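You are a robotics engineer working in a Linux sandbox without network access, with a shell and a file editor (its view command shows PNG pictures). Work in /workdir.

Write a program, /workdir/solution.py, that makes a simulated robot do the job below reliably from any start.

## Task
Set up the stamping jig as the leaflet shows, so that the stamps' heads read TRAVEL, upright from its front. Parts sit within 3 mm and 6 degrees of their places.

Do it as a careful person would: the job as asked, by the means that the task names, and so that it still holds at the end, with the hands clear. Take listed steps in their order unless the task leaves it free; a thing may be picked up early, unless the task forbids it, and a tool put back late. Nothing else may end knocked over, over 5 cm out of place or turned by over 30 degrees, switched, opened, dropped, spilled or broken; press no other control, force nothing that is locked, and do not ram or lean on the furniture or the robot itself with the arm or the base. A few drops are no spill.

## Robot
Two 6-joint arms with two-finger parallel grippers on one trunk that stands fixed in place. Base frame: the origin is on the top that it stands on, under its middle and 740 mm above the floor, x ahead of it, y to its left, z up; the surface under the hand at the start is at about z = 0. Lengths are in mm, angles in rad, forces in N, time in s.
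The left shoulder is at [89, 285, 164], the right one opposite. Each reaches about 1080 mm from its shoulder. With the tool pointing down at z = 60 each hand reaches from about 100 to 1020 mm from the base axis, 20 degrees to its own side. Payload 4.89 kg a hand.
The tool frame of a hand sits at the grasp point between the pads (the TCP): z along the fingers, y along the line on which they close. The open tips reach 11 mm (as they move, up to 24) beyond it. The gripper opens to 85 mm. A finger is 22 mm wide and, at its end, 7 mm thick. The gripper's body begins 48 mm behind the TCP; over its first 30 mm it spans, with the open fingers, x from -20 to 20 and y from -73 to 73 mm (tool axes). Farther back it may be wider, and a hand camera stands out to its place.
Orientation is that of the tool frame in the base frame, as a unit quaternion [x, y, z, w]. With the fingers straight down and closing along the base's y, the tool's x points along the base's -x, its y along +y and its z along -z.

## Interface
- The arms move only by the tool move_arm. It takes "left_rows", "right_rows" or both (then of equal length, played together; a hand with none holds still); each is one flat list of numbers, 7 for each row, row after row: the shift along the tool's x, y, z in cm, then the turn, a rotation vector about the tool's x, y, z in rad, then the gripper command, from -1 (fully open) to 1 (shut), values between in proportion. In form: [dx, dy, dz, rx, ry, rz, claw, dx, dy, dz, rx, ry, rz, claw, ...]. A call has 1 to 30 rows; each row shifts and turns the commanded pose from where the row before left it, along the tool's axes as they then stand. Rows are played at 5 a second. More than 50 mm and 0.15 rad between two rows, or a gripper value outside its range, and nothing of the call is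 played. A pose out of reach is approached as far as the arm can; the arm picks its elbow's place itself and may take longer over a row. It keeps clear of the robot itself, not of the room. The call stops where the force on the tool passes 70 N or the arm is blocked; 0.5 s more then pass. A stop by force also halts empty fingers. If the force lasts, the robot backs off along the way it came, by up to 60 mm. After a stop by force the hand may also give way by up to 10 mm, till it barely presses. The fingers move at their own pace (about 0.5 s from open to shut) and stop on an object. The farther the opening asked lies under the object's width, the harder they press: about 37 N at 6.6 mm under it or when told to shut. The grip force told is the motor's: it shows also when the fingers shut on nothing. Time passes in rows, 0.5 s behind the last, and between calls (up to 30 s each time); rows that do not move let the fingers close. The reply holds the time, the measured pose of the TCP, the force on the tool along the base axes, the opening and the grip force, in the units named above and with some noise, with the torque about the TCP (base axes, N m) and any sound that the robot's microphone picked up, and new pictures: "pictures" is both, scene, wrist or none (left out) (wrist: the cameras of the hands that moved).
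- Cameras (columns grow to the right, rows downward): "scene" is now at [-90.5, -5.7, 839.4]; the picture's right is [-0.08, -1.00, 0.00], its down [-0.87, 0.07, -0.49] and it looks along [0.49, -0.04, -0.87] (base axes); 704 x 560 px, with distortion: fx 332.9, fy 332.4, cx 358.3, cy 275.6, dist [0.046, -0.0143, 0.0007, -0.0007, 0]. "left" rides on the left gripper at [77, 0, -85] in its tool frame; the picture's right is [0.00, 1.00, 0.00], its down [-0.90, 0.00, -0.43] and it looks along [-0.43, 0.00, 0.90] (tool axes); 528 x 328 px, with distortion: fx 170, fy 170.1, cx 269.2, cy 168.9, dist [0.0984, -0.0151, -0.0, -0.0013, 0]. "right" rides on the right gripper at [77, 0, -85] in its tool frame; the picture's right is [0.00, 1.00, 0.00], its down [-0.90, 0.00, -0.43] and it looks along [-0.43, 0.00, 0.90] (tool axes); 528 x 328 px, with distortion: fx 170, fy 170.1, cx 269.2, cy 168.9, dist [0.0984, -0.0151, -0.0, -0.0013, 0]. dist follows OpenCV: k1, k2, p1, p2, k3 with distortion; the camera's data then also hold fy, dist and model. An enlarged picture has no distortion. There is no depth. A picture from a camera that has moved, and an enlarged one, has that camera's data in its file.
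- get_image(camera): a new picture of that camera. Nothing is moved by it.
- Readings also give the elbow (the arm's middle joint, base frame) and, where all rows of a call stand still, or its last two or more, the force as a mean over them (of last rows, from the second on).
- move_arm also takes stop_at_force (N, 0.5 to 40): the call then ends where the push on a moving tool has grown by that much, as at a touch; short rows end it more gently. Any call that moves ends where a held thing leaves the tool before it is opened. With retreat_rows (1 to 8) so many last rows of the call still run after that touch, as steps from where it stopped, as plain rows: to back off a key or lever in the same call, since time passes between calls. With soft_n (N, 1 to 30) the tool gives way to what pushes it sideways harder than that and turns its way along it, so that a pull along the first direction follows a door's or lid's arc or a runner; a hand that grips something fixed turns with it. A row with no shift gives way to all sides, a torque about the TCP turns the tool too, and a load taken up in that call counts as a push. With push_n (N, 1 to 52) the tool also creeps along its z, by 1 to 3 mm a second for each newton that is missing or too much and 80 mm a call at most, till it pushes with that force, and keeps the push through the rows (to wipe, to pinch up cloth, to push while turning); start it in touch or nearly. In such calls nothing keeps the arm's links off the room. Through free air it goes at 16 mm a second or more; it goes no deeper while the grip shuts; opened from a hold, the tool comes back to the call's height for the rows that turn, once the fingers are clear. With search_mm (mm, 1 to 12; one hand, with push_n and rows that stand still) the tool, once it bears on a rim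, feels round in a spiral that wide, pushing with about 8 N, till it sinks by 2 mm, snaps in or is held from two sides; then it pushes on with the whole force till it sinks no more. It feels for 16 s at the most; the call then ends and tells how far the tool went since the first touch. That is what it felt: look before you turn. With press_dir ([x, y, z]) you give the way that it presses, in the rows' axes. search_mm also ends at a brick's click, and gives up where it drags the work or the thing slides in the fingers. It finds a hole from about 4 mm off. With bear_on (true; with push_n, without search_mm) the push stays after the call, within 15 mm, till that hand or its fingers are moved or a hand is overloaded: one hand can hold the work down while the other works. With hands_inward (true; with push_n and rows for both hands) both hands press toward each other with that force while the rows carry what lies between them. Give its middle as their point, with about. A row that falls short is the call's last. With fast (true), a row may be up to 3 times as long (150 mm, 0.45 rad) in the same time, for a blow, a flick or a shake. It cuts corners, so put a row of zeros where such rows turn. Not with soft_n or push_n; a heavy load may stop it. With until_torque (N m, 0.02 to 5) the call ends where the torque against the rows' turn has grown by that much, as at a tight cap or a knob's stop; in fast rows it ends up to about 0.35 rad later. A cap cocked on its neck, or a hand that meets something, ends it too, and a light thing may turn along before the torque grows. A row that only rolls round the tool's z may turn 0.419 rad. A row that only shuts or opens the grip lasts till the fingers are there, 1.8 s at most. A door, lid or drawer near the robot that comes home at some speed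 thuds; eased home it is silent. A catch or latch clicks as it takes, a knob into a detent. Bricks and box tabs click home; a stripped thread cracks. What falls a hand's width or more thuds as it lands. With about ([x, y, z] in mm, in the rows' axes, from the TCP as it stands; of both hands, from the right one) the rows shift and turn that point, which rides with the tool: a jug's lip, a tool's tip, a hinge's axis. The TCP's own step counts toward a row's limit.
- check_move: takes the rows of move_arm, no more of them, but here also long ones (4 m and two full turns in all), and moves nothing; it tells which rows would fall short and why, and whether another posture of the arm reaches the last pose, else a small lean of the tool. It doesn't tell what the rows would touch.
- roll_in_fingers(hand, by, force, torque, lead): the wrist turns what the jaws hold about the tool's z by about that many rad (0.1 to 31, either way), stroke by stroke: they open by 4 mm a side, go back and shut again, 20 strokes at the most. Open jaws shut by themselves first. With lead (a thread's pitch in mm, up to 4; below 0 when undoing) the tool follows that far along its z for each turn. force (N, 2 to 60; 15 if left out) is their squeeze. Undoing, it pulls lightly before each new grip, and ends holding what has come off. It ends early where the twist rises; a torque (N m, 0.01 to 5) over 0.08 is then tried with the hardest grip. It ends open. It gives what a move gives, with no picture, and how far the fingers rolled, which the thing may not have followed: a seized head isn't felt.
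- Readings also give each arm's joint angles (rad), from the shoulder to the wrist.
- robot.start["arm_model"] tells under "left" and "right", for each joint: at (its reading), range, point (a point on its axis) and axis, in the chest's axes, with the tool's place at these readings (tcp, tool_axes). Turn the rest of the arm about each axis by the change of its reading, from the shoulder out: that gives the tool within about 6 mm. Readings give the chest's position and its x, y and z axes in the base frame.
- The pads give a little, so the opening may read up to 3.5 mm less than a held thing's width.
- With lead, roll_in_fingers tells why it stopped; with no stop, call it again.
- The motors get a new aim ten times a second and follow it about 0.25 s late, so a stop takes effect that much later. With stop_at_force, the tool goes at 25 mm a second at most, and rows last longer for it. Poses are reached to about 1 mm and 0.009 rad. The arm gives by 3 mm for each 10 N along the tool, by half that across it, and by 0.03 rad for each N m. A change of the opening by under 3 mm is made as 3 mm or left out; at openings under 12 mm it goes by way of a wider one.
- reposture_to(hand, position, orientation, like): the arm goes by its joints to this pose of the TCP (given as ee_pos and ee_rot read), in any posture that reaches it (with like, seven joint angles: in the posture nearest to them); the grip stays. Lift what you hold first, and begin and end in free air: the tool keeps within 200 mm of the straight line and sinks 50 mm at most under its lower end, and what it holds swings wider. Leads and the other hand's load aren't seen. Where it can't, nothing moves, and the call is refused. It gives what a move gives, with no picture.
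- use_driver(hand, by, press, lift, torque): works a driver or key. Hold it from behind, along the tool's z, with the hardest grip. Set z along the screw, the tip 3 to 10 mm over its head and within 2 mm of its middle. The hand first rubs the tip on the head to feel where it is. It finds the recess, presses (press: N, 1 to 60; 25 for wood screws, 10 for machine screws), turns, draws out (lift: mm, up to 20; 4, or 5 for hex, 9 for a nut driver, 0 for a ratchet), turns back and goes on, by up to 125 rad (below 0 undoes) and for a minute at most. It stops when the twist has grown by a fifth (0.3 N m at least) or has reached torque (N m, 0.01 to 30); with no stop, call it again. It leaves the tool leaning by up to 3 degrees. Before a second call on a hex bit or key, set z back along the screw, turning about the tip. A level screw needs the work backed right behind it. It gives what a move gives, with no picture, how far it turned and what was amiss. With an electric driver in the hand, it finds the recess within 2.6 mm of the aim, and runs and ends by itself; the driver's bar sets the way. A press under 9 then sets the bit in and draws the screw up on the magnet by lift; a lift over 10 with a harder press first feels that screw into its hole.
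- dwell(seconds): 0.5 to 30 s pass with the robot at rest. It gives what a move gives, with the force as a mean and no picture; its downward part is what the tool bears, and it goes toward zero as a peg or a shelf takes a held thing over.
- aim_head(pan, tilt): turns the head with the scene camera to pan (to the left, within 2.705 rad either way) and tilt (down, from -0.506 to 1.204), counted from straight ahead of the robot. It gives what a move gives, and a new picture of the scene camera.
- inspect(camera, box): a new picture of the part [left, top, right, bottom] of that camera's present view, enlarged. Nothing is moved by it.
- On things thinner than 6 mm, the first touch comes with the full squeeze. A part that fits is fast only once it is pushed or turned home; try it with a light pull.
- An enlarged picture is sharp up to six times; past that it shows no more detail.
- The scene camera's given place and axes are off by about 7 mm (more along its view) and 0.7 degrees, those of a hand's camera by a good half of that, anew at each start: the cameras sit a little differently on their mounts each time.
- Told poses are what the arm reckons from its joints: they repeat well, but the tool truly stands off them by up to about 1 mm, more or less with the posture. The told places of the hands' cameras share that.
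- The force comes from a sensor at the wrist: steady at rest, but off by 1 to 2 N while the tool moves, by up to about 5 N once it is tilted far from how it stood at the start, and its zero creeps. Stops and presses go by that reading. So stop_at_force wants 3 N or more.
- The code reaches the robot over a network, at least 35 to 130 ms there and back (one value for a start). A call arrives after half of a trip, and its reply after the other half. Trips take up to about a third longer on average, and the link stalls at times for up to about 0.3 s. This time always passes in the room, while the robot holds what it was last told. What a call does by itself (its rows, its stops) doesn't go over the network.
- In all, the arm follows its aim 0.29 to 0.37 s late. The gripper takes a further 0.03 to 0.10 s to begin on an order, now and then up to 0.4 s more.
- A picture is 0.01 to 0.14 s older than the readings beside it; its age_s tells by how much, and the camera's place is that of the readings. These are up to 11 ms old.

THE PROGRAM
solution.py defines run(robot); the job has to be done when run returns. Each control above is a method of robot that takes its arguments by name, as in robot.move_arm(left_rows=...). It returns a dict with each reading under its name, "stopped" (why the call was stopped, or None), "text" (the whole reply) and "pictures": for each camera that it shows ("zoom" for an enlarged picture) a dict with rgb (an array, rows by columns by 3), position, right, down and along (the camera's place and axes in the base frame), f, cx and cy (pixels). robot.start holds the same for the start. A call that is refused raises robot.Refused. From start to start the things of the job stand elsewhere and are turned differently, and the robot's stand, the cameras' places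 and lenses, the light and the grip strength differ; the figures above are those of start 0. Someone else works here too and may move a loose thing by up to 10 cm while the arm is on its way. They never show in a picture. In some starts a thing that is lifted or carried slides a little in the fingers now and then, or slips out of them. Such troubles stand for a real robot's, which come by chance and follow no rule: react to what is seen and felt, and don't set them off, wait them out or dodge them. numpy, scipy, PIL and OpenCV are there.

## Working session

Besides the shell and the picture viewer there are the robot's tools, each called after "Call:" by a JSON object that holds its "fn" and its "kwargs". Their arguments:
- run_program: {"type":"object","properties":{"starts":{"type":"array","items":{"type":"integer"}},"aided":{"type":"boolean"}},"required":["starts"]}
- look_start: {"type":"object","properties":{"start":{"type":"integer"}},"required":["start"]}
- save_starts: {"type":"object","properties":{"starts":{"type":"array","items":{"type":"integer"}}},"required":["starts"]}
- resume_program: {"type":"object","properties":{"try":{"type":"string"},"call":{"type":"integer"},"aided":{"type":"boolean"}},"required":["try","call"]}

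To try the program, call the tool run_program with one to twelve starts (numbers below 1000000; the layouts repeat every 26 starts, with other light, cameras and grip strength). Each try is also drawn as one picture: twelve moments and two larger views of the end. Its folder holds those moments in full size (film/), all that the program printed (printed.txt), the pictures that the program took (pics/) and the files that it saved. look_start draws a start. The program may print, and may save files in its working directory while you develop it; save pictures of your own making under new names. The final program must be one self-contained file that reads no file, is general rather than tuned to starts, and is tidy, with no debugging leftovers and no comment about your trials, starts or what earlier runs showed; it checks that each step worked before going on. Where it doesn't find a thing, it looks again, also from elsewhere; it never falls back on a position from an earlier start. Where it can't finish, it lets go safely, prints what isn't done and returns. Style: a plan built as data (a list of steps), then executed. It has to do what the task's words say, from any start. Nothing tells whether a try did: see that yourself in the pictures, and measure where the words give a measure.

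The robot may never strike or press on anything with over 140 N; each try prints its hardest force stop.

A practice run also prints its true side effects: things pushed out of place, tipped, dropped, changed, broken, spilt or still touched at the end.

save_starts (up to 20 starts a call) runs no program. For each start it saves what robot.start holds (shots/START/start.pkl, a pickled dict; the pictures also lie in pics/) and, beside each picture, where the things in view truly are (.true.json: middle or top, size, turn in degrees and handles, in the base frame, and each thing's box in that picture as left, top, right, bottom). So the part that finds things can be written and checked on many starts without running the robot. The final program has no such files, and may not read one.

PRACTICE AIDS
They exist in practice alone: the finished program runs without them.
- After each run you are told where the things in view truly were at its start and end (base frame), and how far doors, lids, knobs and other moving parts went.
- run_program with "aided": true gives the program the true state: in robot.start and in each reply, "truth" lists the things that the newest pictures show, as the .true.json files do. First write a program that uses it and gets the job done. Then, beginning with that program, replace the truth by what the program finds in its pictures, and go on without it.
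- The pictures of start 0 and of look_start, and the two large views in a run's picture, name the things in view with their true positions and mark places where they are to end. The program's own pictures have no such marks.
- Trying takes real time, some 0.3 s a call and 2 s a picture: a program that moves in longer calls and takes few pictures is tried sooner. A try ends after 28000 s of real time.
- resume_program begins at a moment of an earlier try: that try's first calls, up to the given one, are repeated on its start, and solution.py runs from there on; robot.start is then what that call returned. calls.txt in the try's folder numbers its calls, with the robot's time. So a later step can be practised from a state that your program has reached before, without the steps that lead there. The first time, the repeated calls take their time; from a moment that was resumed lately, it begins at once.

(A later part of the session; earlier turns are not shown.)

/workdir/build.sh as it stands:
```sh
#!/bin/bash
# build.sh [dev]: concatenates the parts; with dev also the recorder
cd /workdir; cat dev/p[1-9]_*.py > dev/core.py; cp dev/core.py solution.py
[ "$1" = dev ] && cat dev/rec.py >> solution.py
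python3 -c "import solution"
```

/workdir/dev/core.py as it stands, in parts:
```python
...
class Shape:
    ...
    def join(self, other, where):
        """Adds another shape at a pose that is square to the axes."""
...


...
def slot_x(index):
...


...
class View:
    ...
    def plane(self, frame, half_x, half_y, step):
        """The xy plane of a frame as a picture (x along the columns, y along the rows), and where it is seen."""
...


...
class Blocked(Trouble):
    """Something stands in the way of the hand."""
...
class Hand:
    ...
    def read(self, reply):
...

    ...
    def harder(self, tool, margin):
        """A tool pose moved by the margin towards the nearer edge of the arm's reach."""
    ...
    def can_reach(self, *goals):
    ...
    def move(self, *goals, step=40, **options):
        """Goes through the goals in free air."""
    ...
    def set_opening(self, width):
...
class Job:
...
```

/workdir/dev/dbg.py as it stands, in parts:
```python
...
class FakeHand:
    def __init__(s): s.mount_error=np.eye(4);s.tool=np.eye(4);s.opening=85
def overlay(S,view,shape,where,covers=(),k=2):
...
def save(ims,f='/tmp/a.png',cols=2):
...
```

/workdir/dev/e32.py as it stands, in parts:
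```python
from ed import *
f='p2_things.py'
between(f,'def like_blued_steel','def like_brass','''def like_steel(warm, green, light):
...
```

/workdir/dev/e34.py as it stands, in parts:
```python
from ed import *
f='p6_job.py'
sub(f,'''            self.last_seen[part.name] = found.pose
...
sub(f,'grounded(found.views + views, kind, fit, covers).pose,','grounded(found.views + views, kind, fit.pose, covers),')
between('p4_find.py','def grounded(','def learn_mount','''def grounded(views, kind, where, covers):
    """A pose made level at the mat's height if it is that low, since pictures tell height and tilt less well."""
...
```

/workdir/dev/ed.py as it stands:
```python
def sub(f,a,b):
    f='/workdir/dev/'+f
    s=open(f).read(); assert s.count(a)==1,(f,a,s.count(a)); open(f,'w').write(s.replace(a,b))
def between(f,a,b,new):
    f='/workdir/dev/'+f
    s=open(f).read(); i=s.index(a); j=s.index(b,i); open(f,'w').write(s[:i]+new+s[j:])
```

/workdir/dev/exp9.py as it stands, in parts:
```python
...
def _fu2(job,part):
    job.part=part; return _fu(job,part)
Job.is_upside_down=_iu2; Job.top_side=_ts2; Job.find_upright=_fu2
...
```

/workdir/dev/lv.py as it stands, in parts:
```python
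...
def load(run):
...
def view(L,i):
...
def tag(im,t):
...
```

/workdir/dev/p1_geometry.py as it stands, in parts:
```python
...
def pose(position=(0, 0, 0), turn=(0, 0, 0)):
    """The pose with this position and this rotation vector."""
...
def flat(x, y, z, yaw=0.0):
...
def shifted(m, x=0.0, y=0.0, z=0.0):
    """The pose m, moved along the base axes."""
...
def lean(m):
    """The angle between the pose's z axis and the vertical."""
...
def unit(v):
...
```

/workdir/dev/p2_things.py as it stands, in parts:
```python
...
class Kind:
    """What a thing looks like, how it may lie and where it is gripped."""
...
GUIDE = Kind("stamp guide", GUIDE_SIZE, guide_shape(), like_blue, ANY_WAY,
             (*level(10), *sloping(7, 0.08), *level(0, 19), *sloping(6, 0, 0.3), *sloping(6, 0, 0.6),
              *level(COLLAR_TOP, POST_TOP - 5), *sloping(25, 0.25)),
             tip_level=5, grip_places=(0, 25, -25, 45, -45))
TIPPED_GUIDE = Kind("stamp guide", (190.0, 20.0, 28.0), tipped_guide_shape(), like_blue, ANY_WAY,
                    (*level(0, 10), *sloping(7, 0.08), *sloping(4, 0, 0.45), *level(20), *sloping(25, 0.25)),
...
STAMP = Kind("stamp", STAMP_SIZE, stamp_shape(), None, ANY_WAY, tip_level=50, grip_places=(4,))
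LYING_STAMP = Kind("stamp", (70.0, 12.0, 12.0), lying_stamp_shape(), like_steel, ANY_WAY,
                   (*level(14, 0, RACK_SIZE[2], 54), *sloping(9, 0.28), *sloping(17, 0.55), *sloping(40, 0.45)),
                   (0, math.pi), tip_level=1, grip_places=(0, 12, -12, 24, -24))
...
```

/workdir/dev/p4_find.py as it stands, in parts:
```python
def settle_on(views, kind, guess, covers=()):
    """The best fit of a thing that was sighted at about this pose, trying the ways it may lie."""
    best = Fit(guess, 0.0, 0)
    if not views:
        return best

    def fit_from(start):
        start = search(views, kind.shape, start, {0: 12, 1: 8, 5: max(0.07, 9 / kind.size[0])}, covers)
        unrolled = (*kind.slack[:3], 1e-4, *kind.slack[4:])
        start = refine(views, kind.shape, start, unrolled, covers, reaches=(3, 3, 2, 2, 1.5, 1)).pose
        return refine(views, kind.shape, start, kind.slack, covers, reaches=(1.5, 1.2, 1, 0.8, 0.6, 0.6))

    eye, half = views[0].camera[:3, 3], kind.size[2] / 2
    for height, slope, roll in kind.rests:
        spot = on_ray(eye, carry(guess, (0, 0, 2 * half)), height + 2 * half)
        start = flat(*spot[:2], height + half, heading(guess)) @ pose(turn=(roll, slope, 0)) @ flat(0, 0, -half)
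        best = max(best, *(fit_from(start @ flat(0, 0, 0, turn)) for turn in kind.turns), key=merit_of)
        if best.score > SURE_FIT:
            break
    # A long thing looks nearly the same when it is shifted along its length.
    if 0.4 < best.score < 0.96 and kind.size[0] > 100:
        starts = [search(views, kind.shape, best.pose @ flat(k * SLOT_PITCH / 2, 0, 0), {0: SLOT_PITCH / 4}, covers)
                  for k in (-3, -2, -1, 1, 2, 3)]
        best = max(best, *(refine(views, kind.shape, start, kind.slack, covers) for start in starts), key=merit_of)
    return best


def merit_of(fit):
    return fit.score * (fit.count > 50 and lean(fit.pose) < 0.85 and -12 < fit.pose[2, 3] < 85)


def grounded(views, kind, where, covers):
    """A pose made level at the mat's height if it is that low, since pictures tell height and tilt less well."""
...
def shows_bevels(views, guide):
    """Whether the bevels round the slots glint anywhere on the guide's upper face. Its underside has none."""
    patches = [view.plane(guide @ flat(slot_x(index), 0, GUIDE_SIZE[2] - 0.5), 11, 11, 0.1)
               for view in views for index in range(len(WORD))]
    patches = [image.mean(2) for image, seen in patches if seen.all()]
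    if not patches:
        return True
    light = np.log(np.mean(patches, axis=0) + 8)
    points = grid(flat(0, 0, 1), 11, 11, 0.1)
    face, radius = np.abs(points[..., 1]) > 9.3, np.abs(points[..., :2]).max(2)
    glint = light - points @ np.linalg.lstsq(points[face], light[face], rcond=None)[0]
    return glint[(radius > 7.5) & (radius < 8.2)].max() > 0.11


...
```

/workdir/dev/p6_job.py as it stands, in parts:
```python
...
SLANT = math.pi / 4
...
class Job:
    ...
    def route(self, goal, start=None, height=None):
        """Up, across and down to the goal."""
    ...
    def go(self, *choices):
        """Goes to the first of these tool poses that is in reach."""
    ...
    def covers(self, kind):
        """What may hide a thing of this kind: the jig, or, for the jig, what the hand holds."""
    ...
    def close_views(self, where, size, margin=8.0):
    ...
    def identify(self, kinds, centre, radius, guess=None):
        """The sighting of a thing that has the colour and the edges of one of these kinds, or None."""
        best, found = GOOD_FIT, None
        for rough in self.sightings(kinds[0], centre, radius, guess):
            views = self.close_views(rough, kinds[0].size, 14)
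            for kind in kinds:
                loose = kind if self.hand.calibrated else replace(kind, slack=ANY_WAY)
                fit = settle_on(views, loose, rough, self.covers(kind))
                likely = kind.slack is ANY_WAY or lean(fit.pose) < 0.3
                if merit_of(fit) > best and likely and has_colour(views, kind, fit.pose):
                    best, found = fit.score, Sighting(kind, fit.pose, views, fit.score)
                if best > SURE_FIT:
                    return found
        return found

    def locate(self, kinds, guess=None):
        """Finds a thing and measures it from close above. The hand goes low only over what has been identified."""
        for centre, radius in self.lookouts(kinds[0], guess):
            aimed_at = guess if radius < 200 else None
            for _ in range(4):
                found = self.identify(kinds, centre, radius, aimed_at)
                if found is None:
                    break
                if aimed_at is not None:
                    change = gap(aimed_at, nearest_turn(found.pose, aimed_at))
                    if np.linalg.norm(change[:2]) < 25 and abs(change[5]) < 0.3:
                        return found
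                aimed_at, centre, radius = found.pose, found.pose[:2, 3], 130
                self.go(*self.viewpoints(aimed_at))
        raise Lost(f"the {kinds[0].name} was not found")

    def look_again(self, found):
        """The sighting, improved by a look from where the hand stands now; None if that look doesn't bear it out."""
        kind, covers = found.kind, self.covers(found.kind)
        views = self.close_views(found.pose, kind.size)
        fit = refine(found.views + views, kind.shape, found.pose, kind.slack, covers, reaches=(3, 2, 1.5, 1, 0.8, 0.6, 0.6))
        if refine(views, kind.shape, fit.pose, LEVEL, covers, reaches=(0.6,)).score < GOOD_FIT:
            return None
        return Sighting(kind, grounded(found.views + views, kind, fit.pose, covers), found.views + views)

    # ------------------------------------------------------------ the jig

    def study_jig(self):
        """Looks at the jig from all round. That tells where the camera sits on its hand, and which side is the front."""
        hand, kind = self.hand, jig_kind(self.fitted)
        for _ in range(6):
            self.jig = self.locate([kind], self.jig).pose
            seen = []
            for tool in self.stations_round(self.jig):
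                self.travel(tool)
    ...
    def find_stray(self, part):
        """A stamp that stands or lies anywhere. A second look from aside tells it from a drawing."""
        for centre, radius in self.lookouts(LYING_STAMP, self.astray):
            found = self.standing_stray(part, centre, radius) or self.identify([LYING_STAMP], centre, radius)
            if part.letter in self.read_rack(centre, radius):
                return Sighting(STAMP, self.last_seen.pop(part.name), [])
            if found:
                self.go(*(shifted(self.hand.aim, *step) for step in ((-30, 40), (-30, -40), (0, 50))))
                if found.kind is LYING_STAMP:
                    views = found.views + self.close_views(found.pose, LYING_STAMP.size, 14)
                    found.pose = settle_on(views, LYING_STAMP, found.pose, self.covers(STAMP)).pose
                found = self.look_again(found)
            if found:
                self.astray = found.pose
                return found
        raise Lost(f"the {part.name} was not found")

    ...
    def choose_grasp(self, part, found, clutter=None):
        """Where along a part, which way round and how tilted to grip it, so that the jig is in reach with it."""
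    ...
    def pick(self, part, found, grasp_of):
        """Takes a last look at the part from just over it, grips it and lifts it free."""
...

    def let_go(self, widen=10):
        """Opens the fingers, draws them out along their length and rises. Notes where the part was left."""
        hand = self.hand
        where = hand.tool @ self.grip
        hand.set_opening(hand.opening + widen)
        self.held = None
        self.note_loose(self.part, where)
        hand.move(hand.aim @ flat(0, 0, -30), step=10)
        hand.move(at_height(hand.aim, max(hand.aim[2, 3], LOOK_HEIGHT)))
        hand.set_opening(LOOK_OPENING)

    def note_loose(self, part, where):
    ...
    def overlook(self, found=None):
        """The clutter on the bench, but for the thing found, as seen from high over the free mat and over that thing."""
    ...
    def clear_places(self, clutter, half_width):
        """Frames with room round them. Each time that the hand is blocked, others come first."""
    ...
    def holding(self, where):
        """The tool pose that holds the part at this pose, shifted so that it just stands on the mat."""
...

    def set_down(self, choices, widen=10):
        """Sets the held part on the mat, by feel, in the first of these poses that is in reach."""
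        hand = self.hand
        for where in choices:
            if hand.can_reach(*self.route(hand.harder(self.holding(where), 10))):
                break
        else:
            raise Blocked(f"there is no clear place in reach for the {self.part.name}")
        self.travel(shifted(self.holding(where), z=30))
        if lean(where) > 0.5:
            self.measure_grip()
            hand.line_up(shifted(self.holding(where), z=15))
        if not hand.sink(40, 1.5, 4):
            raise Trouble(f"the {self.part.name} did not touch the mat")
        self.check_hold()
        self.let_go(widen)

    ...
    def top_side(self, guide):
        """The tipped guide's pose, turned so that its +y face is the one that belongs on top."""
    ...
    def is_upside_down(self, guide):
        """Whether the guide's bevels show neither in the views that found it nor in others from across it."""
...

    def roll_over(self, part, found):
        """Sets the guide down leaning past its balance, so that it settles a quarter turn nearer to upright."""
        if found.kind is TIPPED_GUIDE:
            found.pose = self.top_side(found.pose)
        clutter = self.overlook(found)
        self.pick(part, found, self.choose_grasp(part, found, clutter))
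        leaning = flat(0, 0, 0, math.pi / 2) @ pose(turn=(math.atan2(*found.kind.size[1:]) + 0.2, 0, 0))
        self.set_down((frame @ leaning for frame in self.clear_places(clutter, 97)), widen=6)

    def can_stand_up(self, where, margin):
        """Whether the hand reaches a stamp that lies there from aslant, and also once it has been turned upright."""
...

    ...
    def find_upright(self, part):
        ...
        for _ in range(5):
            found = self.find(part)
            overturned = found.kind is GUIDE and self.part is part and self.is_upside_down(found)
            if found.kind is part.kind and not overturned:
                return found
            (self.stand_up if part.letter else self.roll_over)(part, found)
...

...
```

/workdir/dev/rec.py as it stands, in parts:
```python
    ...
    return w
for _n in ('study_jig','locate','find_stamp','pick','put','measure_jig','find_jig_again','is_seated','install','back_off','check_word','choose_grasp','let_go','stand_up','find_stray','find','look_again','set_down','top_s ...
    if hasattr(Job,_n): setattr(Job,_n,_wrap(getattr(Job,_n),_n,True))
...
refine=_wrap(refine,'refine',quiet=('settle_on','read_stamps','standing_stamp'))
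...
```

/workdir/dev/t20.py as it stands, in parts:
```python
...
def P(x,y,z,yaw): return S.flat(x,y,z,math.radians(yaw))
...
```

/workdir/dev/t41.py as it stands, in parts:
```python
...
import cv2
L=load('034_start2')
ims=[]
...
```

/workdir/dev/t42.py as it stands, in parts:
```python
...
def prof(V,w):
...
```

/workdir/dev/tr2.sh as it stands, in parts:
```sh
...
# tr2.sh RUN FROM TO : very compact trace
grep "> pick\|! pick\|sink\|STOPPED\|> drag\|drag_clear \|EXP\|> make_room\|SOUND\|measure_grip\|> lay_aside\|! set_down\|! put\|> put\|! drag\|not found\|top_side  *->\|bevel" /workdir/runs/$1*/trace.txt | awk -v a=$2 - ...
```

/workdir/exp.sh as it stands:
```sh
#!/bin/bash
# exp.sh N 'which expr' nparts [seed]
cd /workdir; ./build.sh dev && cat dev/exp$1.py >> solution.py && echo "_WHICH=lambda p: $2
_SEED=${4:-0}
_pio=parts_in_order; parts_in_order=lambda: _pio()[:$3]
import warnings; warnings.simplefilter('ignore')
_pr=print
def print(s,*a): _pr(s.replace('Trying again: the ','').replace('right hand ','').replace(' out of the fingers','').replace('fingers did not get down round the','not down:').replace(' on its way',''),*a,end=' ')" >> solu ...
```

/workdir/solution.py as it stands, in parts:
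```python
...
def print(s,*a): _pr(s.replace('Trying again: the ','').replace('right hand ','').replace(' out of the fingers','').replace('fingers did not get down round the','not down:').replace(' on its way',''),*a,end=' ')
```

View /tmp/a.png

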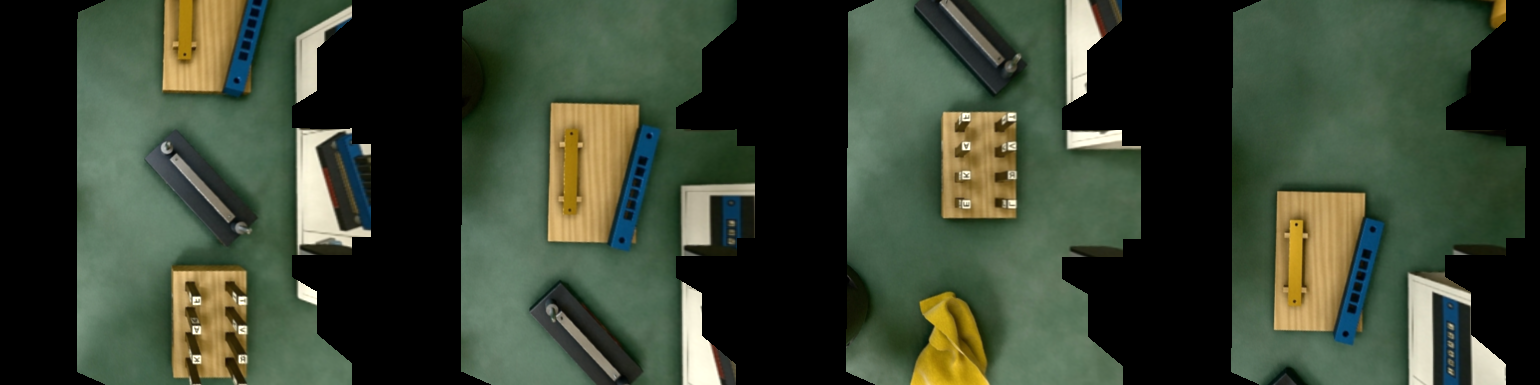

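```bash
cd /workdir/dev && python3 - <<'E'
from ed import *
sub('p4_find.py','''        return refine(views, kind.shape, start, kind.slack, covers, reaches=(1.5, 1.2, 1, 0.8, 0.6, 0.6))

''','''        return refine(views, kind.shape, start, kind.slack, covers, reaches=(1.5, 1.2, 1, 0.8, 0.6, 0.6))

    def merit(fit):
        lowest = -12 if views[0].hand.calibrated else -35
        return fit.score * (fit.count > 50 and lean(fit.pose) < 0.85 and lowest < fit.pose[2, 3] < 85)

''')
s=open('p4_find.py').read()
s=s.replace('key=merit_of','key=merit').replace('''def merit_of(fit):
    return fit.score * (fit.count > 50 and lean(fit.pose) < 0.85 and -12 < fit.pose[2, 3] < 85)


''','')
open('p4_find.py','w').write(s)
sub('p6_job.py','if merit_of(fit) > best and','if fit.score > best and')
sub('p6_job.py','''                if found is None:
                    break
                if aimed_at is not None:''','''                if found is None or aimed_at is None and not self.look_from_aside(found):
                    break
                if aimed_at is not None:''')
sub('p6_job.py','''    # ------------------------------------------------------------ the jig
''','''    def look_from_aside(self, found):
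        """Looks again from a step further on. That tells a thing from its drawing on the leaflet."""
        x, y = np.copysign((30, 40), found.pose[:2, 3] - self.hand.aim[:2, 3])
        self.go(*(shifted(self.hand.aim, *step) for step in ((x, y), (-x, y), (x, -y), (-x, -y))))
        if found.kind is LYING_STAMP:
            views = found.views + self.close_views(found.pose, LYING_STAMP.size, 14)
            found.pose = settle_on(views, LYING_STAMP, found.pose, self.covers(STAMP)).pose
        return self.look_again(found)

    # ------------------------------------------------------------ the jig
''')
between('p6_job.py','''            if found:
                self.go(*(shifted(self.hand.aim, *step) for step in ((-30, 40)''','''            if found:
                self.astray''','''            found = found and self.look_from_aside(found)
''')
sub('p6_job.py','''"""A stamp that stands or lies anywhere. A second look from aside tells it from a drawing."""''','''"""The sighting of a stamp that stands or lies anywhere."""''')
sub('p2_things.py','''TIPPED_GUIDE = Kind(''','''UPTURNED_GUIDE = replace(GUIDE, tip_level=11)
TIPPED_GUIDE = Kind(''')
between('p6_job.py','    def let_go(self, widen=10):','''        hand.move(hand.aim @ flat(0, 0, -30)''','''    def let_go(self, topple=False):
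        """Opens the fingers, draws them out and rises. To topple a leaning part, the upper finger first pushes it over."""
        hand = self.hand
        where = hand.tool @ self.grip
        hand.set_opening(hand.opening + (6 if topple else 10))
        self.held = None
        self.note_loose(self.part, where)
        if topple:
            hand.move(shifted(hand.aim, *(14 * unit(where[:2, 2]))), step=2)
''')
between('p6_job.py','    def set_down(self, choices, widen=10):','''                break
        else:
            raise Blocked(f"there is no clear''','''    def set_down(self, choices, topple=False):
        """Sets the held part on the mat, by feel, in the first of these poses that is in reach."""
        hand = self.hand
        for where in choices:
            tool = hand.harder(self.holding(where), 10)
            if hand.can_reach(*self.route(tool), tool @ flat(0, 0, -45)):
''')
sub('p6_job.py','self.let_go(widen)','self.let_go(topple)')
between('p6_job.py','    def roll_over(','    def can_stand_up(','''    def roll_over(self, part, found):
        """Sets the guide down on an edge and topples it, so that it comes to lie a quarter turn nearer to upright."""
        if found.kind is TIPPED_GUIDE:
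            found.pose = self.top_side(found.pose)
        clutter = self.overlook(found)
        self.pick(part, found, self.choose_grasp(part, found, clutter))
        leaning = flat(0, 0, 0, math.pi / 2) @ pose(turn=(SLANT, 0, 0))
        self.set_down((frame @ leaning for frame in self.clear_places(clutter, 97)), topple=True)

''')
sub('p6_job.py','''            overturned = found.kind is GUIDE and self.part is part and self.is_upside_down(found)
            if found.kind is part.kind and not overturned:
''','''            if found.kind is GUIDE and self.part is part and self.is_upside_down(found):
                found.kind = UPTURNED_GUIDE
            if found.kind is part.kind:
''')
E
sed -i "s/'is_upside_down'/'is_upside_down','look_from_aside'/" rec.py; sed -i 's/s.opening=85/s.opening=85;s.calibrated=True/' dbg.py; head -22 p1_geometry.py; grep -n "merit_of\|widen" p*.py; sed -n '/def find_stray/,/def find(/p' p6_job.py; cd .. ; sed -i 's/^    job.part=part; return _fu(job,part)/    job.part=part\n    try: return _fu(job,part)\n    finally: say("EXP",_tr(job))/' dev/exp9.py; ./exp.sh 9 'True' 2
```

```text
"""Sets up the stamping jig: tag on the anvil, guide on the posts, stamps reading TRAVEL.

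Every part is found with a hand camera and measured by fitting the edges of its known
shape. Lengths are in mm, angles in rad, poses are 4 x 4 matrices in the base frame.
"""
import contextlib
import itertools
import math
from dataclasses import dataclass, replace

import cv2
import numpy as np
from scipy.optimize import least_squares
from scipy.spatial.transform import Rotation


# ---------------------------------------------------------------- poses

def pose(position=(0, 0, 0), turn=(0, 0, 0)):
    """The pose with this position and this rotation vector."""
    m = np.eye(4)
    m[:3, :3] = Rotation.from_rotvec(np.array(turn, float)).as_matrix()
    def find_stray(self, part):
        """The sighting of a stamp that stands or lies anywhere."""
        for centre, radius in self.lookouts(LYING_STAMP, self.astray):
            found = self.standing_stray(part, centre, radius) or self.identify([LYING_STAMP], centre, radius)
            if part.letter in self.read_rack(centre, radius):
                return Sighting(STAMP, self.last_seen.pop(part.name), [])
            found = found and self.look_from_aside(found)
            if found:
                self.astray = found.pose
                return found
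        raise Lost(f"the {part.name} was not found")

    def find(self, part):
```

Call:
{"fn": "run_program", "kwargs": {"starts": [2,8,14,20], "aided": true}}

```text
start 2: the program ran to its end; ended at 194 s after 170 calls; force stops 0; side effects: none; picture: runs/036_start2/film.png
truly, at the start (base frame, mm): stamping jig middle [260.0, 30.0, 31.0], turned -90.0 degrees; long brass tag middle [223.0, -211.0, 20.0], turned -98.0 degrees; stamp guide middle [297.0, -222.0, 20.0], turned -98.0 degrees; letter e stamp middle [230.0, 307.0, 39.0], turned -90.0 degrees; letter a stamp middle [230.0, 231.0, 39.0], turned 0.0 degrees; letter l stamp middle [290.0, 307.0, 39.0], turned -90.0 degrees; letter r stamp middle [290.0, 269.0, 39.0], turned -180.0 degrees; letter v stamp middle [290.0, 231.0, 39.0], turned -90.0 degrees; letter t stamp middle [290.0, 193.0, 39.0], turned -90.0 degrees; stamping jig leaflet middle [481.0, 80.0, 133.0], turned -89.0 degrees; copper wire spool middle [575.0, 625.0, 24.0], turned 90.0 degrees; brass wire spool middle [560.0, 710.0, 24.0], turned 90.0 degrees; jig parts board middle [261.0, -217.0, 10.0], turned -98.0 degrees; letter f stamp middle [230.0, 193.0, 39.0], turned -90.0 degrees; stamp rack middle [260.0, 250.0, 14.0], turned -90.0 degrees; letter k stamp middle [230.0, 269.0, 39.0], turned -90.0 degrees
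truly, at the end (base frame, mm): stamping jig middle [260.0, 30.0, 31.0], turned -90.0 degrees; long brass tag middle [224.0, -211.0, 20.0], turned -98.0 degrees; stamp guide middle [260.0, 30.0, 44.0], turned 90.0 degrees; letter e stamp middle [230.0, 307.0, 39.0], turned -90.0 degrees; letter a stamp middle [230.0, 231.0, 39.0], turned 0.0 degrees; letter l stamp middle [290.0, 307.0, 39.0], turned -90.0 degrees; letter r stamp middle [290.0, 269.0, 39.0], turned -180.0 degrees; letter v stamp middle [290.0, 231.0, 39.0], turned -90.0 degrees; letter t stamp middle [290.0, 193.0, 39.0], turned -90.0 degrees; jig parts board middle [261.0, -217.0, 10.0], turned -98.0 degrees; stamping block middle [550.0, -470.0, 15.0], turned -82.0 degrees
U False [([297.0, -222.0, 20.0], -98.0, 0)] U False [([133.0, 98.0, 10.0], 45.0, 0)] [([260.0, 30.0, 44.0], 90.0, 0)] The jig is set up and reads TRAVEL.

start 8: the program ran to its end; ended at 242 s after 211 calls; force stops 0; side effects: none; picture: runs/036_start8/film.png
truly, at the start (base frame, mm): stamping jig middle [300.0, -5.0, 31.0], turned 47.0 degrees; long brass tag middle [275.0, -270.0, 20.0], turned -89.0 degrees; stamp guide middle [372.0, -245.0, 20.0], turned 105.0 degrees; letter e stamp middle [280.0, 257.0, 39.0], turned -90.0 degrees; letter a stamp middle [280.0, 181.0, 39.0], turned 0.0 degrees; letter l stamp middle [340.0, 257.0, 39.0], turned -90.0 degrees; letter r stamp middle [340.0, 219.0, 39.0], turned -180.0 degrees; letter v stamp middle [340.0, 181.0, 39.0], turned -90.0 degrees; letter t stamp middle [340.0, 143.0, 39.0], turned -90.0 degrees; stamping jig leaflet middle [554.0, -39.0, 133.0], turned -90.0 degrees; letter k stamp middle [280.0, 219.0, 39.0], turned -90.0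 degrees; stamp rack middle [310.0, 200.0, 14.0], turned -90.0 degrees; letter f stamp middle [280.0, 143.0, 39.0], turned -90.0 degrees; duster middle [268.0, 499.0, 23.0], its own corners [[304.0, 523.0, 1.0], [247.0, 582.0, 1.0], [290.0, 588.0, 28.0], [219.0, 419.0, 1.0]], 18% lying open; copper wire spool middle [625.0, 575.0, 24.0], turned 90.0 degrees; jig parts board middle [313.0, -269.0, 10.0], turned -89.0 degrees
truly, at the end (base frame, mm): stamping jig middle [300.0, -5.0, 31.0], turned 47.0 degrees; long brass tag middle [275.0, -270.0, 20.0], turned -89.0 degrees; stamp guide middle [300.0, -5.0, 44.0], turned 47.0 degrees; letter e stamp middle [280.0, 257.0, 39.0], turned -90.0 degrees; letter a stamp middle [280.0, 181.0, 39.0], turned 0.0 degrees; letter l stamp middle [340.0, 257.0, 39.0], turned -90.0 degrees; letter r stamp middle [340.0, 219.0, 39.0], turned -180.0 degrees; letter v stamp middle [340.0, 181.0, 39.0], turned -90.0 degrees; letter t stamp middle [340.0, 143.0, 39.0], turned -90.0 degrees; jig parts board middle [313.0, -269.0, 10.0], turned -89.0 degrees; stamping jig leaflet middle [554.0, -39.0, 133.0], turned -90.0 degrees
U False [([372.0, -245.0, 20.0], 105.0, 0)] U True [([130.0, 166.0, 10.0], 0.0, 0)] U False [([131.0, 164.0, 10.0], 1.0, 0)] [([300.0, -5.0, 44.0], 47.0, 0)] The jig is set up and reads TRAVEL.

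start 14: the program ran to its end; ended at 195 s after 170 calls; force stops 0; side effects: none; picture: runs/036_start14/film.png
truly, at the start (base frame, mm): stamping jig middle [310.0, 30.0, 31.0], turned -90.0 degrees; long brass tag middle [284.0, -218.0, 20.0], turned -93.0 degrees; stamp guide middle [384.0, -299.0, 20.0], turned -62.0 degrees; letter e stamp middle [280.0, 307.0, 39.0], turned -90.0 degrees; letter a stamp middle [280.0, 231.0, 39.0], turned 0.0 degrees; letter l stamp middle [340.0, 307.0, 39.0], turned -90.0 degrees; letter r stamp middle [340.0, 269.0, 39.0], turned -180.0 degrees; letter v stamp middle [340.0, 231.0, 39.0], turned -90.0 degrees; letter t stamp middle [340.0, 193.0, 39.0], turned -90.0 degrees; stamping jig leaflet middle [549.0, 96.0, 133.0], turned -99.0 degrees; letter k stamp middle [280.0, 269.0, 39.0], turned -90.0 degrees; stamp rack middle [310.0, 250.0, 14.0], turned -90.0 degrees; duster middle [268.0, 549.0, 23.0], its own corners [[304.0, 573.0, 1.0], [247.0, 632.0, 1.0], [290.0, 638.0, 28.0], [219.0, 469.0, 1.0]], 18% lying open; letter f stamp middle [280.0, 193.0, 39.0], turned -90.0 degrees; jig parts board middle [322.0, -220.0, 10.0], turned -93.0 degrees; copper wire spool middle [625.0, 625.0, 24.0], turned 90.0 degrees
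truly, at the end (base frame, mm): stamping jig middle [310.0, 30.0, 31.0], turned -90.0 degrees; long brass tag middle [284.0, -218.0, 20.0], turned -93.0 degrees; stamp guide middle [310.0, 30.0, 44.0], turned 90.0 degrees; letter e stamp middle [280.0, 307.0, 39.0], turned -90.0 degrees; letter a stamp middle [280.0, 231.0, 39.0], turned 0.0 degrees; letter l stamp middle [340.0, 307.0, 39.0], turned -90.0 degrees; letter r stamp middle [340.0, 269.0, 39.0], turned -180.0 degrees; letter v stamp middle [340.0, 231.0, 39.0], turned -90.0 degrees; letter t stamp middle [340.0, 193.0, 39.0], turned -90.0 degrees; jig parts board middle [322.0, -220.0, 10.0], turned -93.0 degrees; stamping block middle [600.0, -470.0, 15.0], turned -82.0 degrees
U False [([384.0, -299.0, 20.0], -62.0, 0)] U False [([131.0, 165.0, 10.0], -180.0, 0)] [([310.0, 30.0, 44.0], 90.0, 0)] The jig is set up and reads TRAVEL.

start 20: the program ran to its end; ended at 195 s after 163 calls; force stops 0; side effects: none; picture: runs/036_start20/film.png
truly, at the start (base frame, mm): stamping jig middle [291.0, 60.0, 31.0], turned 142.0 degrees; long brass tag middle [284.0, -199.0, 20.0], turned -84.0 degrees; stamp guide middle [358.0, -192.0, 20.0], turned -84.0 degrees; letter e stamp middle [280.0, 307.0, 39.0], turned -90.0 degrees; letter a stamp middle [280.0, 231.0, 39.0], turned 0.0 degrees; letter l stamp middle [340.0, 307.0, 39.0], turned -90.0 degrees; letter r stamp middle [340.0, 269.0, 39.0], turned -180.0 degrees; letter v stamp middle [340.0, 231.0, 39.0], turned -90.0 degrees; letter t stamp middle [340.0, 193.0, 39.0], turned -90.0 degrees; copper wire spool middle [625.0, 625.0, 24.0], turned 90.0 degrees; stamping jig leaflet middle [541.0, 85.0, 133.0], turned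 -83.0 degrees; brass wire spool middle [610.0, 710.0, 24.0], turned 90.0 degrees; jig parts board middle [322.0, -196.0, 10.0], turned -84.0 degrees; letter k stamp middle [280.0, 269.0, 39.0], turned -90.0 degrees; stamp rack middle [310.0, 250.0, 14.0], turned -90.0 degrees
truly, at the end (base frame, mm): stamping jig middle [291.0, 60.0, 31.0], turned 142.0 degrees; long brass tag middle [284.0, -199.0, 20.0], turned -84.0 degrees; stamp guide middle [291.0, 61.0, 44.0], turned 142.0 degrees; letter e stamp middle [280.0, 307.0, 39.0], turned -90.0 degrees; letter a stamp middle [280.0, 231.0, 39.0], turned 0.0 degrees; letter l stamp middle [340.0, 307.0, 39.0], turned -90.0 degrees; letter r stamp middle [340.0, 269.0, 39.0], turned -180.0 degrees; letter v stamp middle [340.0, 231.0, 39.0], turned -90.0 degrees; letter t stamp middle [340.0, 193.0, 39.0], turned -90.0 degrees; jig parts board middle [322.0, -196.0, 10.0], turned -84.0 degrees; stamping block middle [600.0, -470.0, 15.0], turned -82.0 degrees
U False [([358.0, -192.0, 20.0], -84.0, 0)] U False [([131.0, 162.0, 10.0], 180.0, 0)] [([291.0, 61.0, 44.0], 142.0, 0)] The jig is set up and reads TRAVEL.
```

```bash
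cd /workdir && for s in 14 2; do echo == $s; sed -n '/> set_down/,/> find /p' runs/036_start$s/trace.txt | grep -v "refine\|choose_grasp\|look_again" | cut -c1-200 | sed 's/the force on the tool changed by as much as was asked; the commanded pose//; s/stopped in row//' | head -12; done; grep -n "bevels\|is_upside" runs/036_start8/trace.txt | cut -c1-150; grep -n "" runs/036_start14/calls.txt | awk -F'[: ]' '{print}' | sed -n 78,100p | cut -c1-170
```

```text
== 14
  91.3     > set_down (<generator object Job.roll_over.<locals>.<genexpr> at 0x7fb679f1e8e0>)
 103.5       measure_grip () -> None [1.3 -1.0 -33.9 | -179.9 0.4 -0.2]
 106.3       line_up () -> None [ 0.   0.1  1.1 -2.6 -0.6 -4.5]
 109.5         STOPPED  13 (right hand):  now lies on the row's line, as far along as the tool got [131.7, 136.7,
 109.5       sink (40, 1.50, 4) -> True [131.0 134.2 33.3 | 179.9 0.2 -45.4] F=[-1.1  0.6 -2.1]
 109.5       > let_go (True)
 110.8         set_opening (34.10) -> None 33.5
 117.5         set_opening (56.00) -> None 55.6
 117.5   > find (stamp guide)
== 2
  94.3     > set_down (<generator object Job.roll_over.<locals>.<genexpr> at 0x7f65a2892a80>)
 103.1       measure_grip () -> None [0.5 0.2 -33.8 | 0.1 -0.3 -0.1]
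 106.0       line_up () -> None [ 0.2 -0.5  0.8  1.2 -0.3 -3.7]
 109.0         STOPPED  12 (right hand):  now lies on the row's line, as far along as the tool got [113.8, 117.6,
 109.0       sink (40, 1.50, 4) -> True [112.9 117.6 33.9 | -134.7 0.1 45.0] F=[-1.5  1.7 -1.1]
 109.0       > let_go (True)
 110.3         set_opening (34.00) -> None 33.6
 116.7         set_opening (56.00) -> None 56.8
 116.7   > find (stamp guide)
42:  63.1   > is_upside_down (stamp guide28.0[370.7 -244.1 9.8 | 104.4 0.4 -0.3](v20, v21))
43:  63.1     shows_bevels ((v20, v21)) -> True 
44:  63.1   is_upside_down  -> False 
72: 120.2   > is_upside_down (stamp guide28.0[129.6 166.0 0.0 | -0.3 0.0 0.0](v28, v29))
73: 120.2     shows_bevels ((v28, v29)) -> False 
74: 131.1     shows_bevels ((v30, v31)) -> False 
75: 131.1   is_upside_down  -> True 
104: 183.6   > is_upside_down (stamp guide28.0[129.5 163.9 -0.0 | 0.4 -0.0 -0.0](v38, v39))
105: 183.6     shows_bevels ((v38, v39)) -> True 
106: 183.6   is_upside_down  -> False 
78:78 83.8 s dwell
79:79 84.8 s move_arm
80:80 85.9 s dwell
81:81 88.8 s move_arm
82:82 90.2 s move_arm
83:83 91.3 s move_arm
84:84 92.1 s check_move
85:85 92.2 s check_move
86:86 99.3 s move_arm
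87:87 102.5 s move_arm
88:88 103.5 s dwell
89:89 103.6 s inspect
90:90 103.7 s inspect
91:91 105.1 s move_arm
92:92 106.3 s dwell
93:93 109.5 s move_arm
94:94 110.8 s move_arm
95:95 113.2 s move_arm
96:96 114.7 s move_arm
97:97 116.1 s move_arm
98:98 117.5 s move_arm
99:99 117.5 s check_move
100:100 119.9 s move_arm
```

```bash
cd /workdir/dev && cat > t46.py <<'E'
from t20 import *
import cv2
def patch(V,w):
    ps=[]
    for v in V:
        for k in range(6):
            im,seen=v.plane(w@S.flat(S.slot_x(k),0,19.5),11,11,0.1)
            if seen.all(): ps.append(im)
    return np.mean(ps,0)
ims=[]
for r,ids,w in [('036_start8',(28,29),P(129.6,166,0,-0.3)),('036_start8',(30,31),P(129.6,166,0,-0.3)),('036_start8',(38,39),P(129.5,163.9,0,0.4)),('034_start2',(55,56),P(179.6,-14.1,0,97.1)),('034_start2',(59,60),P(179.9,-14.2,0,97.1))]:
    L=load(r); V=[view(L,i) for i in ids]; pr=patch(V,w)
    ims.append(tag(np.clip(pr/np.median(pr[:15].mean(2))*110,0,255).astype('u1'),str(ids)))
L=load('036_start8'); ims=[np.hstack(ims)]
top=np.hstack([view(L,i).raw for i in (28,30)])
save([top,ims[0]],cols=1)
E
python3 t46.py
```

```text
(no output)
```

View /tmp/a.png

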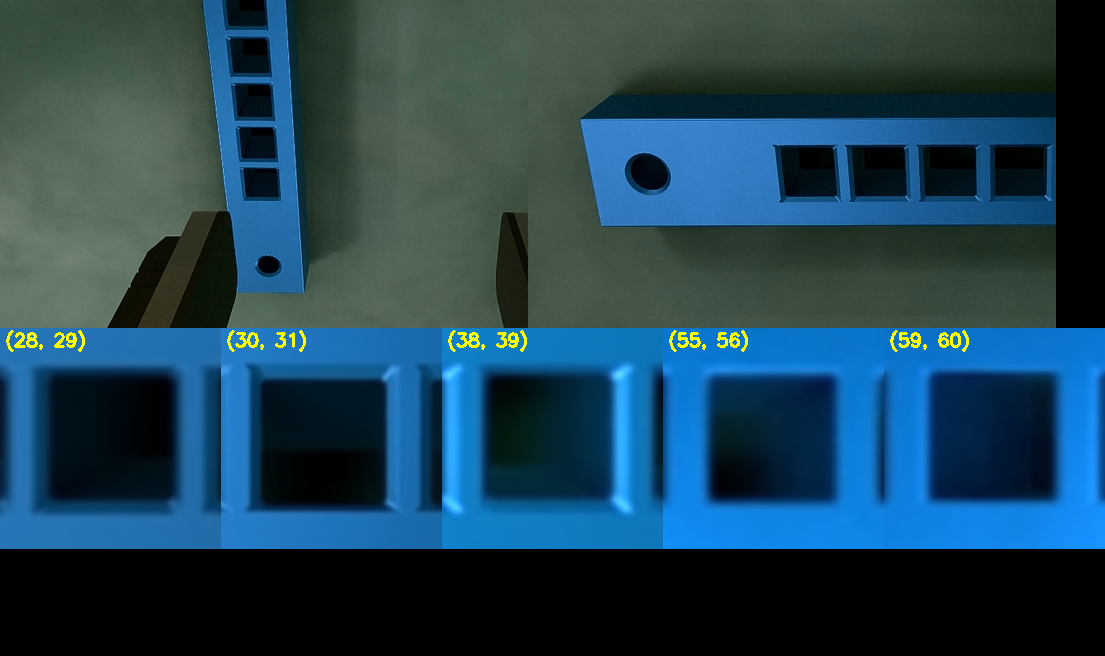

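```bash
cd /workdir/dev && cat >> t46.py <<'E'
import pickle
ax=np.linspace(-11,11,221); X,Y=np.meshgrid(ax,ax); R=np.maximum(abs(X),abs(Y))
def stat(pr,lo=7.5,hi=8.2):
    g=np.log(pr.mean(2)+8); flat=abs(Y)>9.3
    A=np.stack([X*0+1,X,Y],-1); c=np.linalg.lstsq(A[flat],g[flat],rcond=None)[0]
    d=(g-A@c)[(R>lo)&(R<hi)]
    return round(d.max(),2),round(d.min(),2),round(d.std(),3)
for r,ids,w in [('036_start8',(28,29),P(129.6,166,0,-0.3)),('036_start8',(30,31),P(129.6,166,0,-0.3)),('034_start2',(55,56),P(179.6,-14.1,0,97.1)),('034_start2',(59,60),P(179.9,-14.2,0,97.1)),('034_start2',(66,67),P(259.7,29.9,34,-90.3)),('034_start2',(68,69),P(259.8,29.9,34,-90.3))]:
    L=load(r); print(r,ids,stat(patch([view(L,i) for i in ids],w)))
data=pickle.load(open('/tmp/prof.pkl','rb'))
r=sorted((stat(p)[0]-stat(p)[1],n[1:].replace('start',''),a) for n,a,p in data)
print(' '.join('%.2f:%s/%s'%x for x in r[:10]))
E
python3 t46.py
```

```text
036_start8 (28, 29) (np.float64(0.04), np.float64(-0.37), np.float64(0.092))
036_start8 (30, 31) (np.float64(0.02), np.float64(-0.81), np.float64(0.272))
034_start2 (55, 56) (np.float64(0.04), np.float64(-0.02), np.float64(0.009))
034_start2 (59, 60) (np.float64(0.08), np.float64(-0.03), np.float64(0.021))
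034_start2 (66, 67) (np.float64(0.03), np.float64(-0.03), np.float64(0.01))
034_start2 (68, 69) (np.float64(0.04), np.float64(-0.03), np.float64(0.012))
0.05:34_2/55 0.10:34_2/59 0.25:25_11/53 0.26:25_11/55 0.29:31_1/49 0.29:26_18/47 0.31:33_1/51 0.32:31_1/47 0.32:33_1/49 0.32:34_2/46
```

```bash
cd /workdir/dev && python3 - <<'E'
from ed import *
sub('p4_find.py','''"""Whether the bevels round the slots glint anywhere on the guide's upper face. Its underside has none."""''','''"""Whether bevels round the slots stand out, light or dark, on the guide's upper face. Its underside has none."""''')
sub('p4_find.py','''    glint = light - points @ np.linalg.lstsq(points[face], light[face], rcond=None)[0]
    return glint[(radius > 7.5) & (radius < 8.2)].max() > 0.11''','''    relief = light - points @ np.linalg.lstsq(points[face], light[face], rcond=None)[0]
    return np.ptp(relief[(radius > 7.5) & (radius < 8.2)]) > 0.18''')
sub('p2_things.py','replace(GUIDE, tip_level=11)','replace(GUIDE, tip_level=8.5)')
sub('p6_job.py','(6 if topple else 10)','(4 if topple else 10)')
sub('p6_job.py','pose(turn=(SLANT, 0, 0))','pose(turn=(0.85, 0, 0))')
E
cd ..; ./exp.sh 9 'True' 2
```

```text
(no output)
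```

Call:
{"fn": "run_program", "kwargs": {"starts": [2,14], "aided": true}}

```text
start 2: the program ran to its end; ended at 194 s after 170 calls; force stops 0; side effects: none; picture: runs/037_start2/film.png
truly, at the start (base frame, mm): stamping jig middle [260.0, 30.0, 31.0], turned -90.0 degrees; long brass tag middle [223.0, -211.0, 20.0], turned -98.0 degrees; stamp guide middle [297.0, -222.0, 20.0], turned -98.0 degrees; letter e stamp middle [230.0, 307.0, 39.0], turned -90.0 degrees; letter a stamp middle [230.0, 231.0, 39.0], turned 0.0 degrees; letter l stamp middle [290.0, 307.0, 39.0], turned -90.0 degrees; letter r stamp middle [290.0, 269.0, 39.0], turned -180.0 degrees; letter v stamp middle [290.0, 231.0, 39.0], turned -90.0 degrees; letter t stamp middle [290.0, 193.0, 39.0], turned -90.0 degrees; stamping jig leaflet middle [481.0, 80.0, 133.0], turned -89.0 degrees; copper wire spool middle [575.0, 625.0, 24.0], turned 90.0 degrees; brass wire spool middle [560.0, 710.0, 24.0], turned 90.0 degrees; jig parts board middle [261.0, -217.0, 10.0], turned -98.0 degrees; letter f stamp middle [230.0, 193.0, 39.0], turned -90.0 degrees; stamp rack middle [260.0, 250.0, 14.0], turned -90.0 degrees; letter k stamp middle [230.0, 269.0, 39.0], turned -90.0 degrees
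truly, at the end (base frame, mm): stamping jig middle [260.0, 30.0, 31.0], turned -90.0 degrees; long brass tag middle [224.0, -211.0, 20.0], turned -98.0 degrees; stamp guide middle [260.0, 30.0, 44.0], turned 90.0 degrees; letter e stamp middle [230.0, 307.0, 39.0], turned -90.0 degrees; letter a stamp middle [230.0, 231.0, 39.0], turned 0.0 degrees; letter l stamp middle [290.0, 307.0, 39.0], turned -90.0 degrees; letter r stamp middle [290.0, 269.0, 39.0], turned -180.0 degrees; letter v stamp middle [290.0, 231.0, 39.0], turned -90.0 degrees; letter t stamp middle [290.0, 193.0, 39.0], turned -90.0 degrees; jig parts board middle [261.0, -217.0, 10.0], turned -98.0 degrees; stamping block middle [550.0, -470.0, 15.0], turned -82.0 degrees
U False [([297.0, -222.0, 20.0], -98.0, 0)] U False [([135.0, 95.0, 10.0], 45.0, 0)] [([260.0, 30.0, 44.0], 90.0, 0)] The jig is set up and reads TRAVEL.

start 14: the program ran to its end; ended at 187 s after 164 calls; force stops 0; side effects: none; picture: runs/037_start14/film.png
truly, at the start (base frame, mm): stamping jig middle [310.0, 30.0, 31.0], turned -90.0 degrees; long brass tag middle [284.0, -218.0, 20.0], turned -93.0 degrees; stamp guide middle [384.0, -299.0, 20.0], turned -62.0 degrees; letter e stamp middle [280.0, 307.0, 39.0], turned -90.0 degrees; letter a stamp middle [280.0, 231.0, 39.0], turned 0.0 degrees; letter l stamp middle [340.0, 307.0, 39.0], turned -90.0 degrees; letter r stamp middle [340.0, 269.0, 39.0], turned -180.0 degrees; letter v stamp middle [340.0, 231.0, 39.0], turned -90.0 degrees; letter t stamp middle [340.0, 193.0, 39.0], turned -90.0 degrees; stamping jig leaflet middle [549.0, 96.0, 133.0], turned -99.0 degrees; letter k stamp middle [280.0, 269.0, 39.0], turned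 -90.0 degrees; stamp rack middle [310.0, 250.0, 14.0], turned -90.0 degrees; duster middle [268.0, 549.0, 23.0], its own corners [[304.0, 573.0, 1.0], [247.0, 632.0, 1.0], [290.0, 638.0, 28.0], [219.0, 469.0, 1.0]], 18% lying open; letter f stamp middle [280.0, 193.0, 39.0], turned -90.0 degrees; jig parts board middle [322.0, -220.0, 10.0], turned -93.0 degrees; copper wire spool middle [625.0, 625.0, 24.0], turned 90.0 degrees
truly, at the end (base frame, mm): stamping jig middle [310.0, 30.0, 31.0], turned -90.0 degrees; long brass tag middle [284.0, -218.0, 20.0], turned -93.0 degrees; stamp guide middle [310.0, 30.0, 44.0], turned 90.0 degrees; letter e stamp middle [280.0, 307.0, 39.0], turned -90.0 degrees; letter a stamp middle [280.0, 231.0, 39.0], turned 0.0 degrees; letter l stamp middle [340.0, 307.0, 39.0], turned -90.0 degrees; letter r stamp middle [340.0, 269.0, 39.0], turned -180.0 degrees; letter v stamp middle [340.0, 231.0, 39.0], turned -90.0 degrees; letter t stamp middle [340.0, 193.0, 39.0], turned -90.0 degrees; jig parts board middle [322.0, -220.0, 10.0], turned -93.0 degrees; stamping block middle [600.0, -470.0, 15.0], turned -82.0 degrees
U False [([384.0, -299.0, 20.0], -62.0, 0)] U False [([131.0, 172.0, 10.0], 180.0, 0)] [([310.0, 30.0, 44.0], 90.0, 0)] The jig is set up and reads TRAVEL.
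```

```bash
cd /workdir && cat > dev/exp10.py <<'E'

# practice only: watches the topple
_p0=parts_in_order; parts_in_order=lambda: _p0()[1:2]
def _tr(job): return [(t['centre'],t.get('tilt')) for t in job.hand.robot.get_image(camera='right').get('truth',[]) if 'guide' in t['name']][0]
Job.is_upside_down=lambda j,g: True
def _lg(job,topple=False):
    h=job.hand; where=h.tool@job.grip; d=unit(where[:2,2])
    def p(n): print(n,str(_tr(job)),str(h.tool[:3,3].round(1)),str(h.force),str(h.opening),'\n')
    p('touch'); h.set_opening(h.opening+4); job.held=None; p('open')
    for k in range(5): h.move(shifted(h.aim,*(3*d)),step=2); p('sweep')
    for k in range(3): h.move(h.aim@flat(0,0,-5),step=2); p('out')
    h.move(h.aim@flat(0,0,-25),step=5)
    raise SystemExit
Job.let_go=_lg
_fu=Job.find_upright
def _fu2(job,part):
    job.part=part; return _fu(job,part)
Job.find_upright=_fu2
_r2=run
def run(robot):
    try: _r2(robot)
    except SystemExit: pass
E
./exp.sh 10 'True' 2
```

```text
(no output)
```

Call:
{"fn": "run_program", "kwargs": {"starts": [14], "aided": true}}

```text
start 14: the program ran to its end; ended at 124 s after 114 calls; force stops 0; side effects: none; picture: runs/038_start14/film.png
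truly, at the start (base frame, mm): stamping jig middle [310.0, 30.0, 31.0], turned -90.0 degrees; long brass tag middle [284.0, -218.0, 20.0], turned -93.0 degrees; stamp guide middle [384.0, -299.0, 20.0], turned -62.0 degrees; letter e stamp middle [280.0, 307.0, 39.0], turned -90.0 degrees; letter a stamp middle [280.0, 231.0, 39.0], turned 0.0 degrees; letter l stamp middle [340.0, 307.0, 39.0], turned -90.0 degrees; letter r stamp middle [340.0, 269.0, 39.0], turned -180.0 degrees; letter v stamp middle [340.0, 231.0, 39.0], turned -90.0 degrees; letter t stamp middle [340.0, 193.0, 39.0], turned -90.0 degrees; stamping jig leaflet middle [549.0, 96.0, 133.0], turned -99.0 degrees; letter k stamp middle [280.0, 269.0, 39.0], turned -90.0 degrees; stamp rack middle [310.0, 250.0, 14.0], turned -90.0 degrees; duster middle [268.0, 549.0, 23.0], its own corners [[304.0, 573.0, 1.0], [247.0, 632.0, 1.0], [290.0, 638.0, 28.0], [219.0, 469.0, 1.0]], 18% lying open; letter f stamp middle [280.0, 193.0, 39.0], turned -90.0 degrees; jig parts board middle [322.0, -220.0, 10.0], turned -93.0 degrees; copper wire spool middle [625.0, 625.0, 24.0], turned 90.0 degrees
truly, at the end (base frame, mm): stamping jig middle [310.0, 30.0, 31.0], turned -90.0 degrees; long brass tag middle [284.0, -218.0, 20.0], turned -93.0 degrees; stamp guide middle [132.0, 173.0, 10.0], turned 179.0 degrees; letter e stamp middle [280.0, 307.0, 39.0], turned -90.0 degrees; letter a stamp middle [280.0, 231.0, 39.0], turned 0.0 degrees; letter l stamp middle [340.0, 307.0, 39.0], turned -90.0 degrees; letter r stamp middle [340.0, 269.0, 39.0], turned -180.0 degrees; letter v stamp middle [340.0, 231.0, 39.0], turned -90.0 degrees; letter t stamp middle [340.0, 193.0, 39.0], turned -90.0 degrees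; letter f stamp middle [280.0, 193.0, 39.0], turned -90.0 degrees; letter k stamp middle [280.0, 269.0, 39.0], turned -90.0 degrees; stamp rack middle [310.0, 250.0, 14.0], turned -90.0 degrees; jig parts board middle [322.0, -220.0, 10.0], turned -93.0 degrees; stamping jig leaflet middle [549.0, 96.0, 133.0], turned -99.0 degrees
touch ([131.0, 155.0, 18.0], 49) [131.2 138.1  30.3] [-1.4  0.3 -2.4] 28.1 
 open ([132.0, 173.0, 10.0], 0) [131.2 138.   31. ] [-0.9  0.7  1.1] 31.7 
 sweep ([132.0, 173.0, 10.0], 0) [131.5 134.5  30.1] [-1.5  1.7  0.8] 31.7 
 sweep ([132.0, 173.0, 10.0], 0) [130.4 132.1  30.9] [-1.3  2.   1.2] 31.7 
 sweep ([132.0, 173.0, 10.0], 0) [130.4 129.1  30.5] [-0.9  1.8  1.7] 31.7 
 sweep ([132.0, 173.0, 10.0], 0) [130.8 126.5  30.1] [-1.7  2.   1.4] 31.7 
 sweep ([132.0, 173.0, 10.0], 0) [131.1 123.8  30.9] [-1.7  1.6  0.9] 31.7 
 out ([132.0, 173.0, 10.0], 0) [130.9 118.8  33.3] [-1.2  1.5 -1. ] 31.7 
 out ([132.0, 173.0, 10.0], 0) [131.1 115.5  36.8] [-0.8  1.2 -0.5] 31.7 
 out ([132.0, 173.0, 10.0], 0) [131.1 111.7  39.8] [-1.2  0.7 -0.6] 31.7
```

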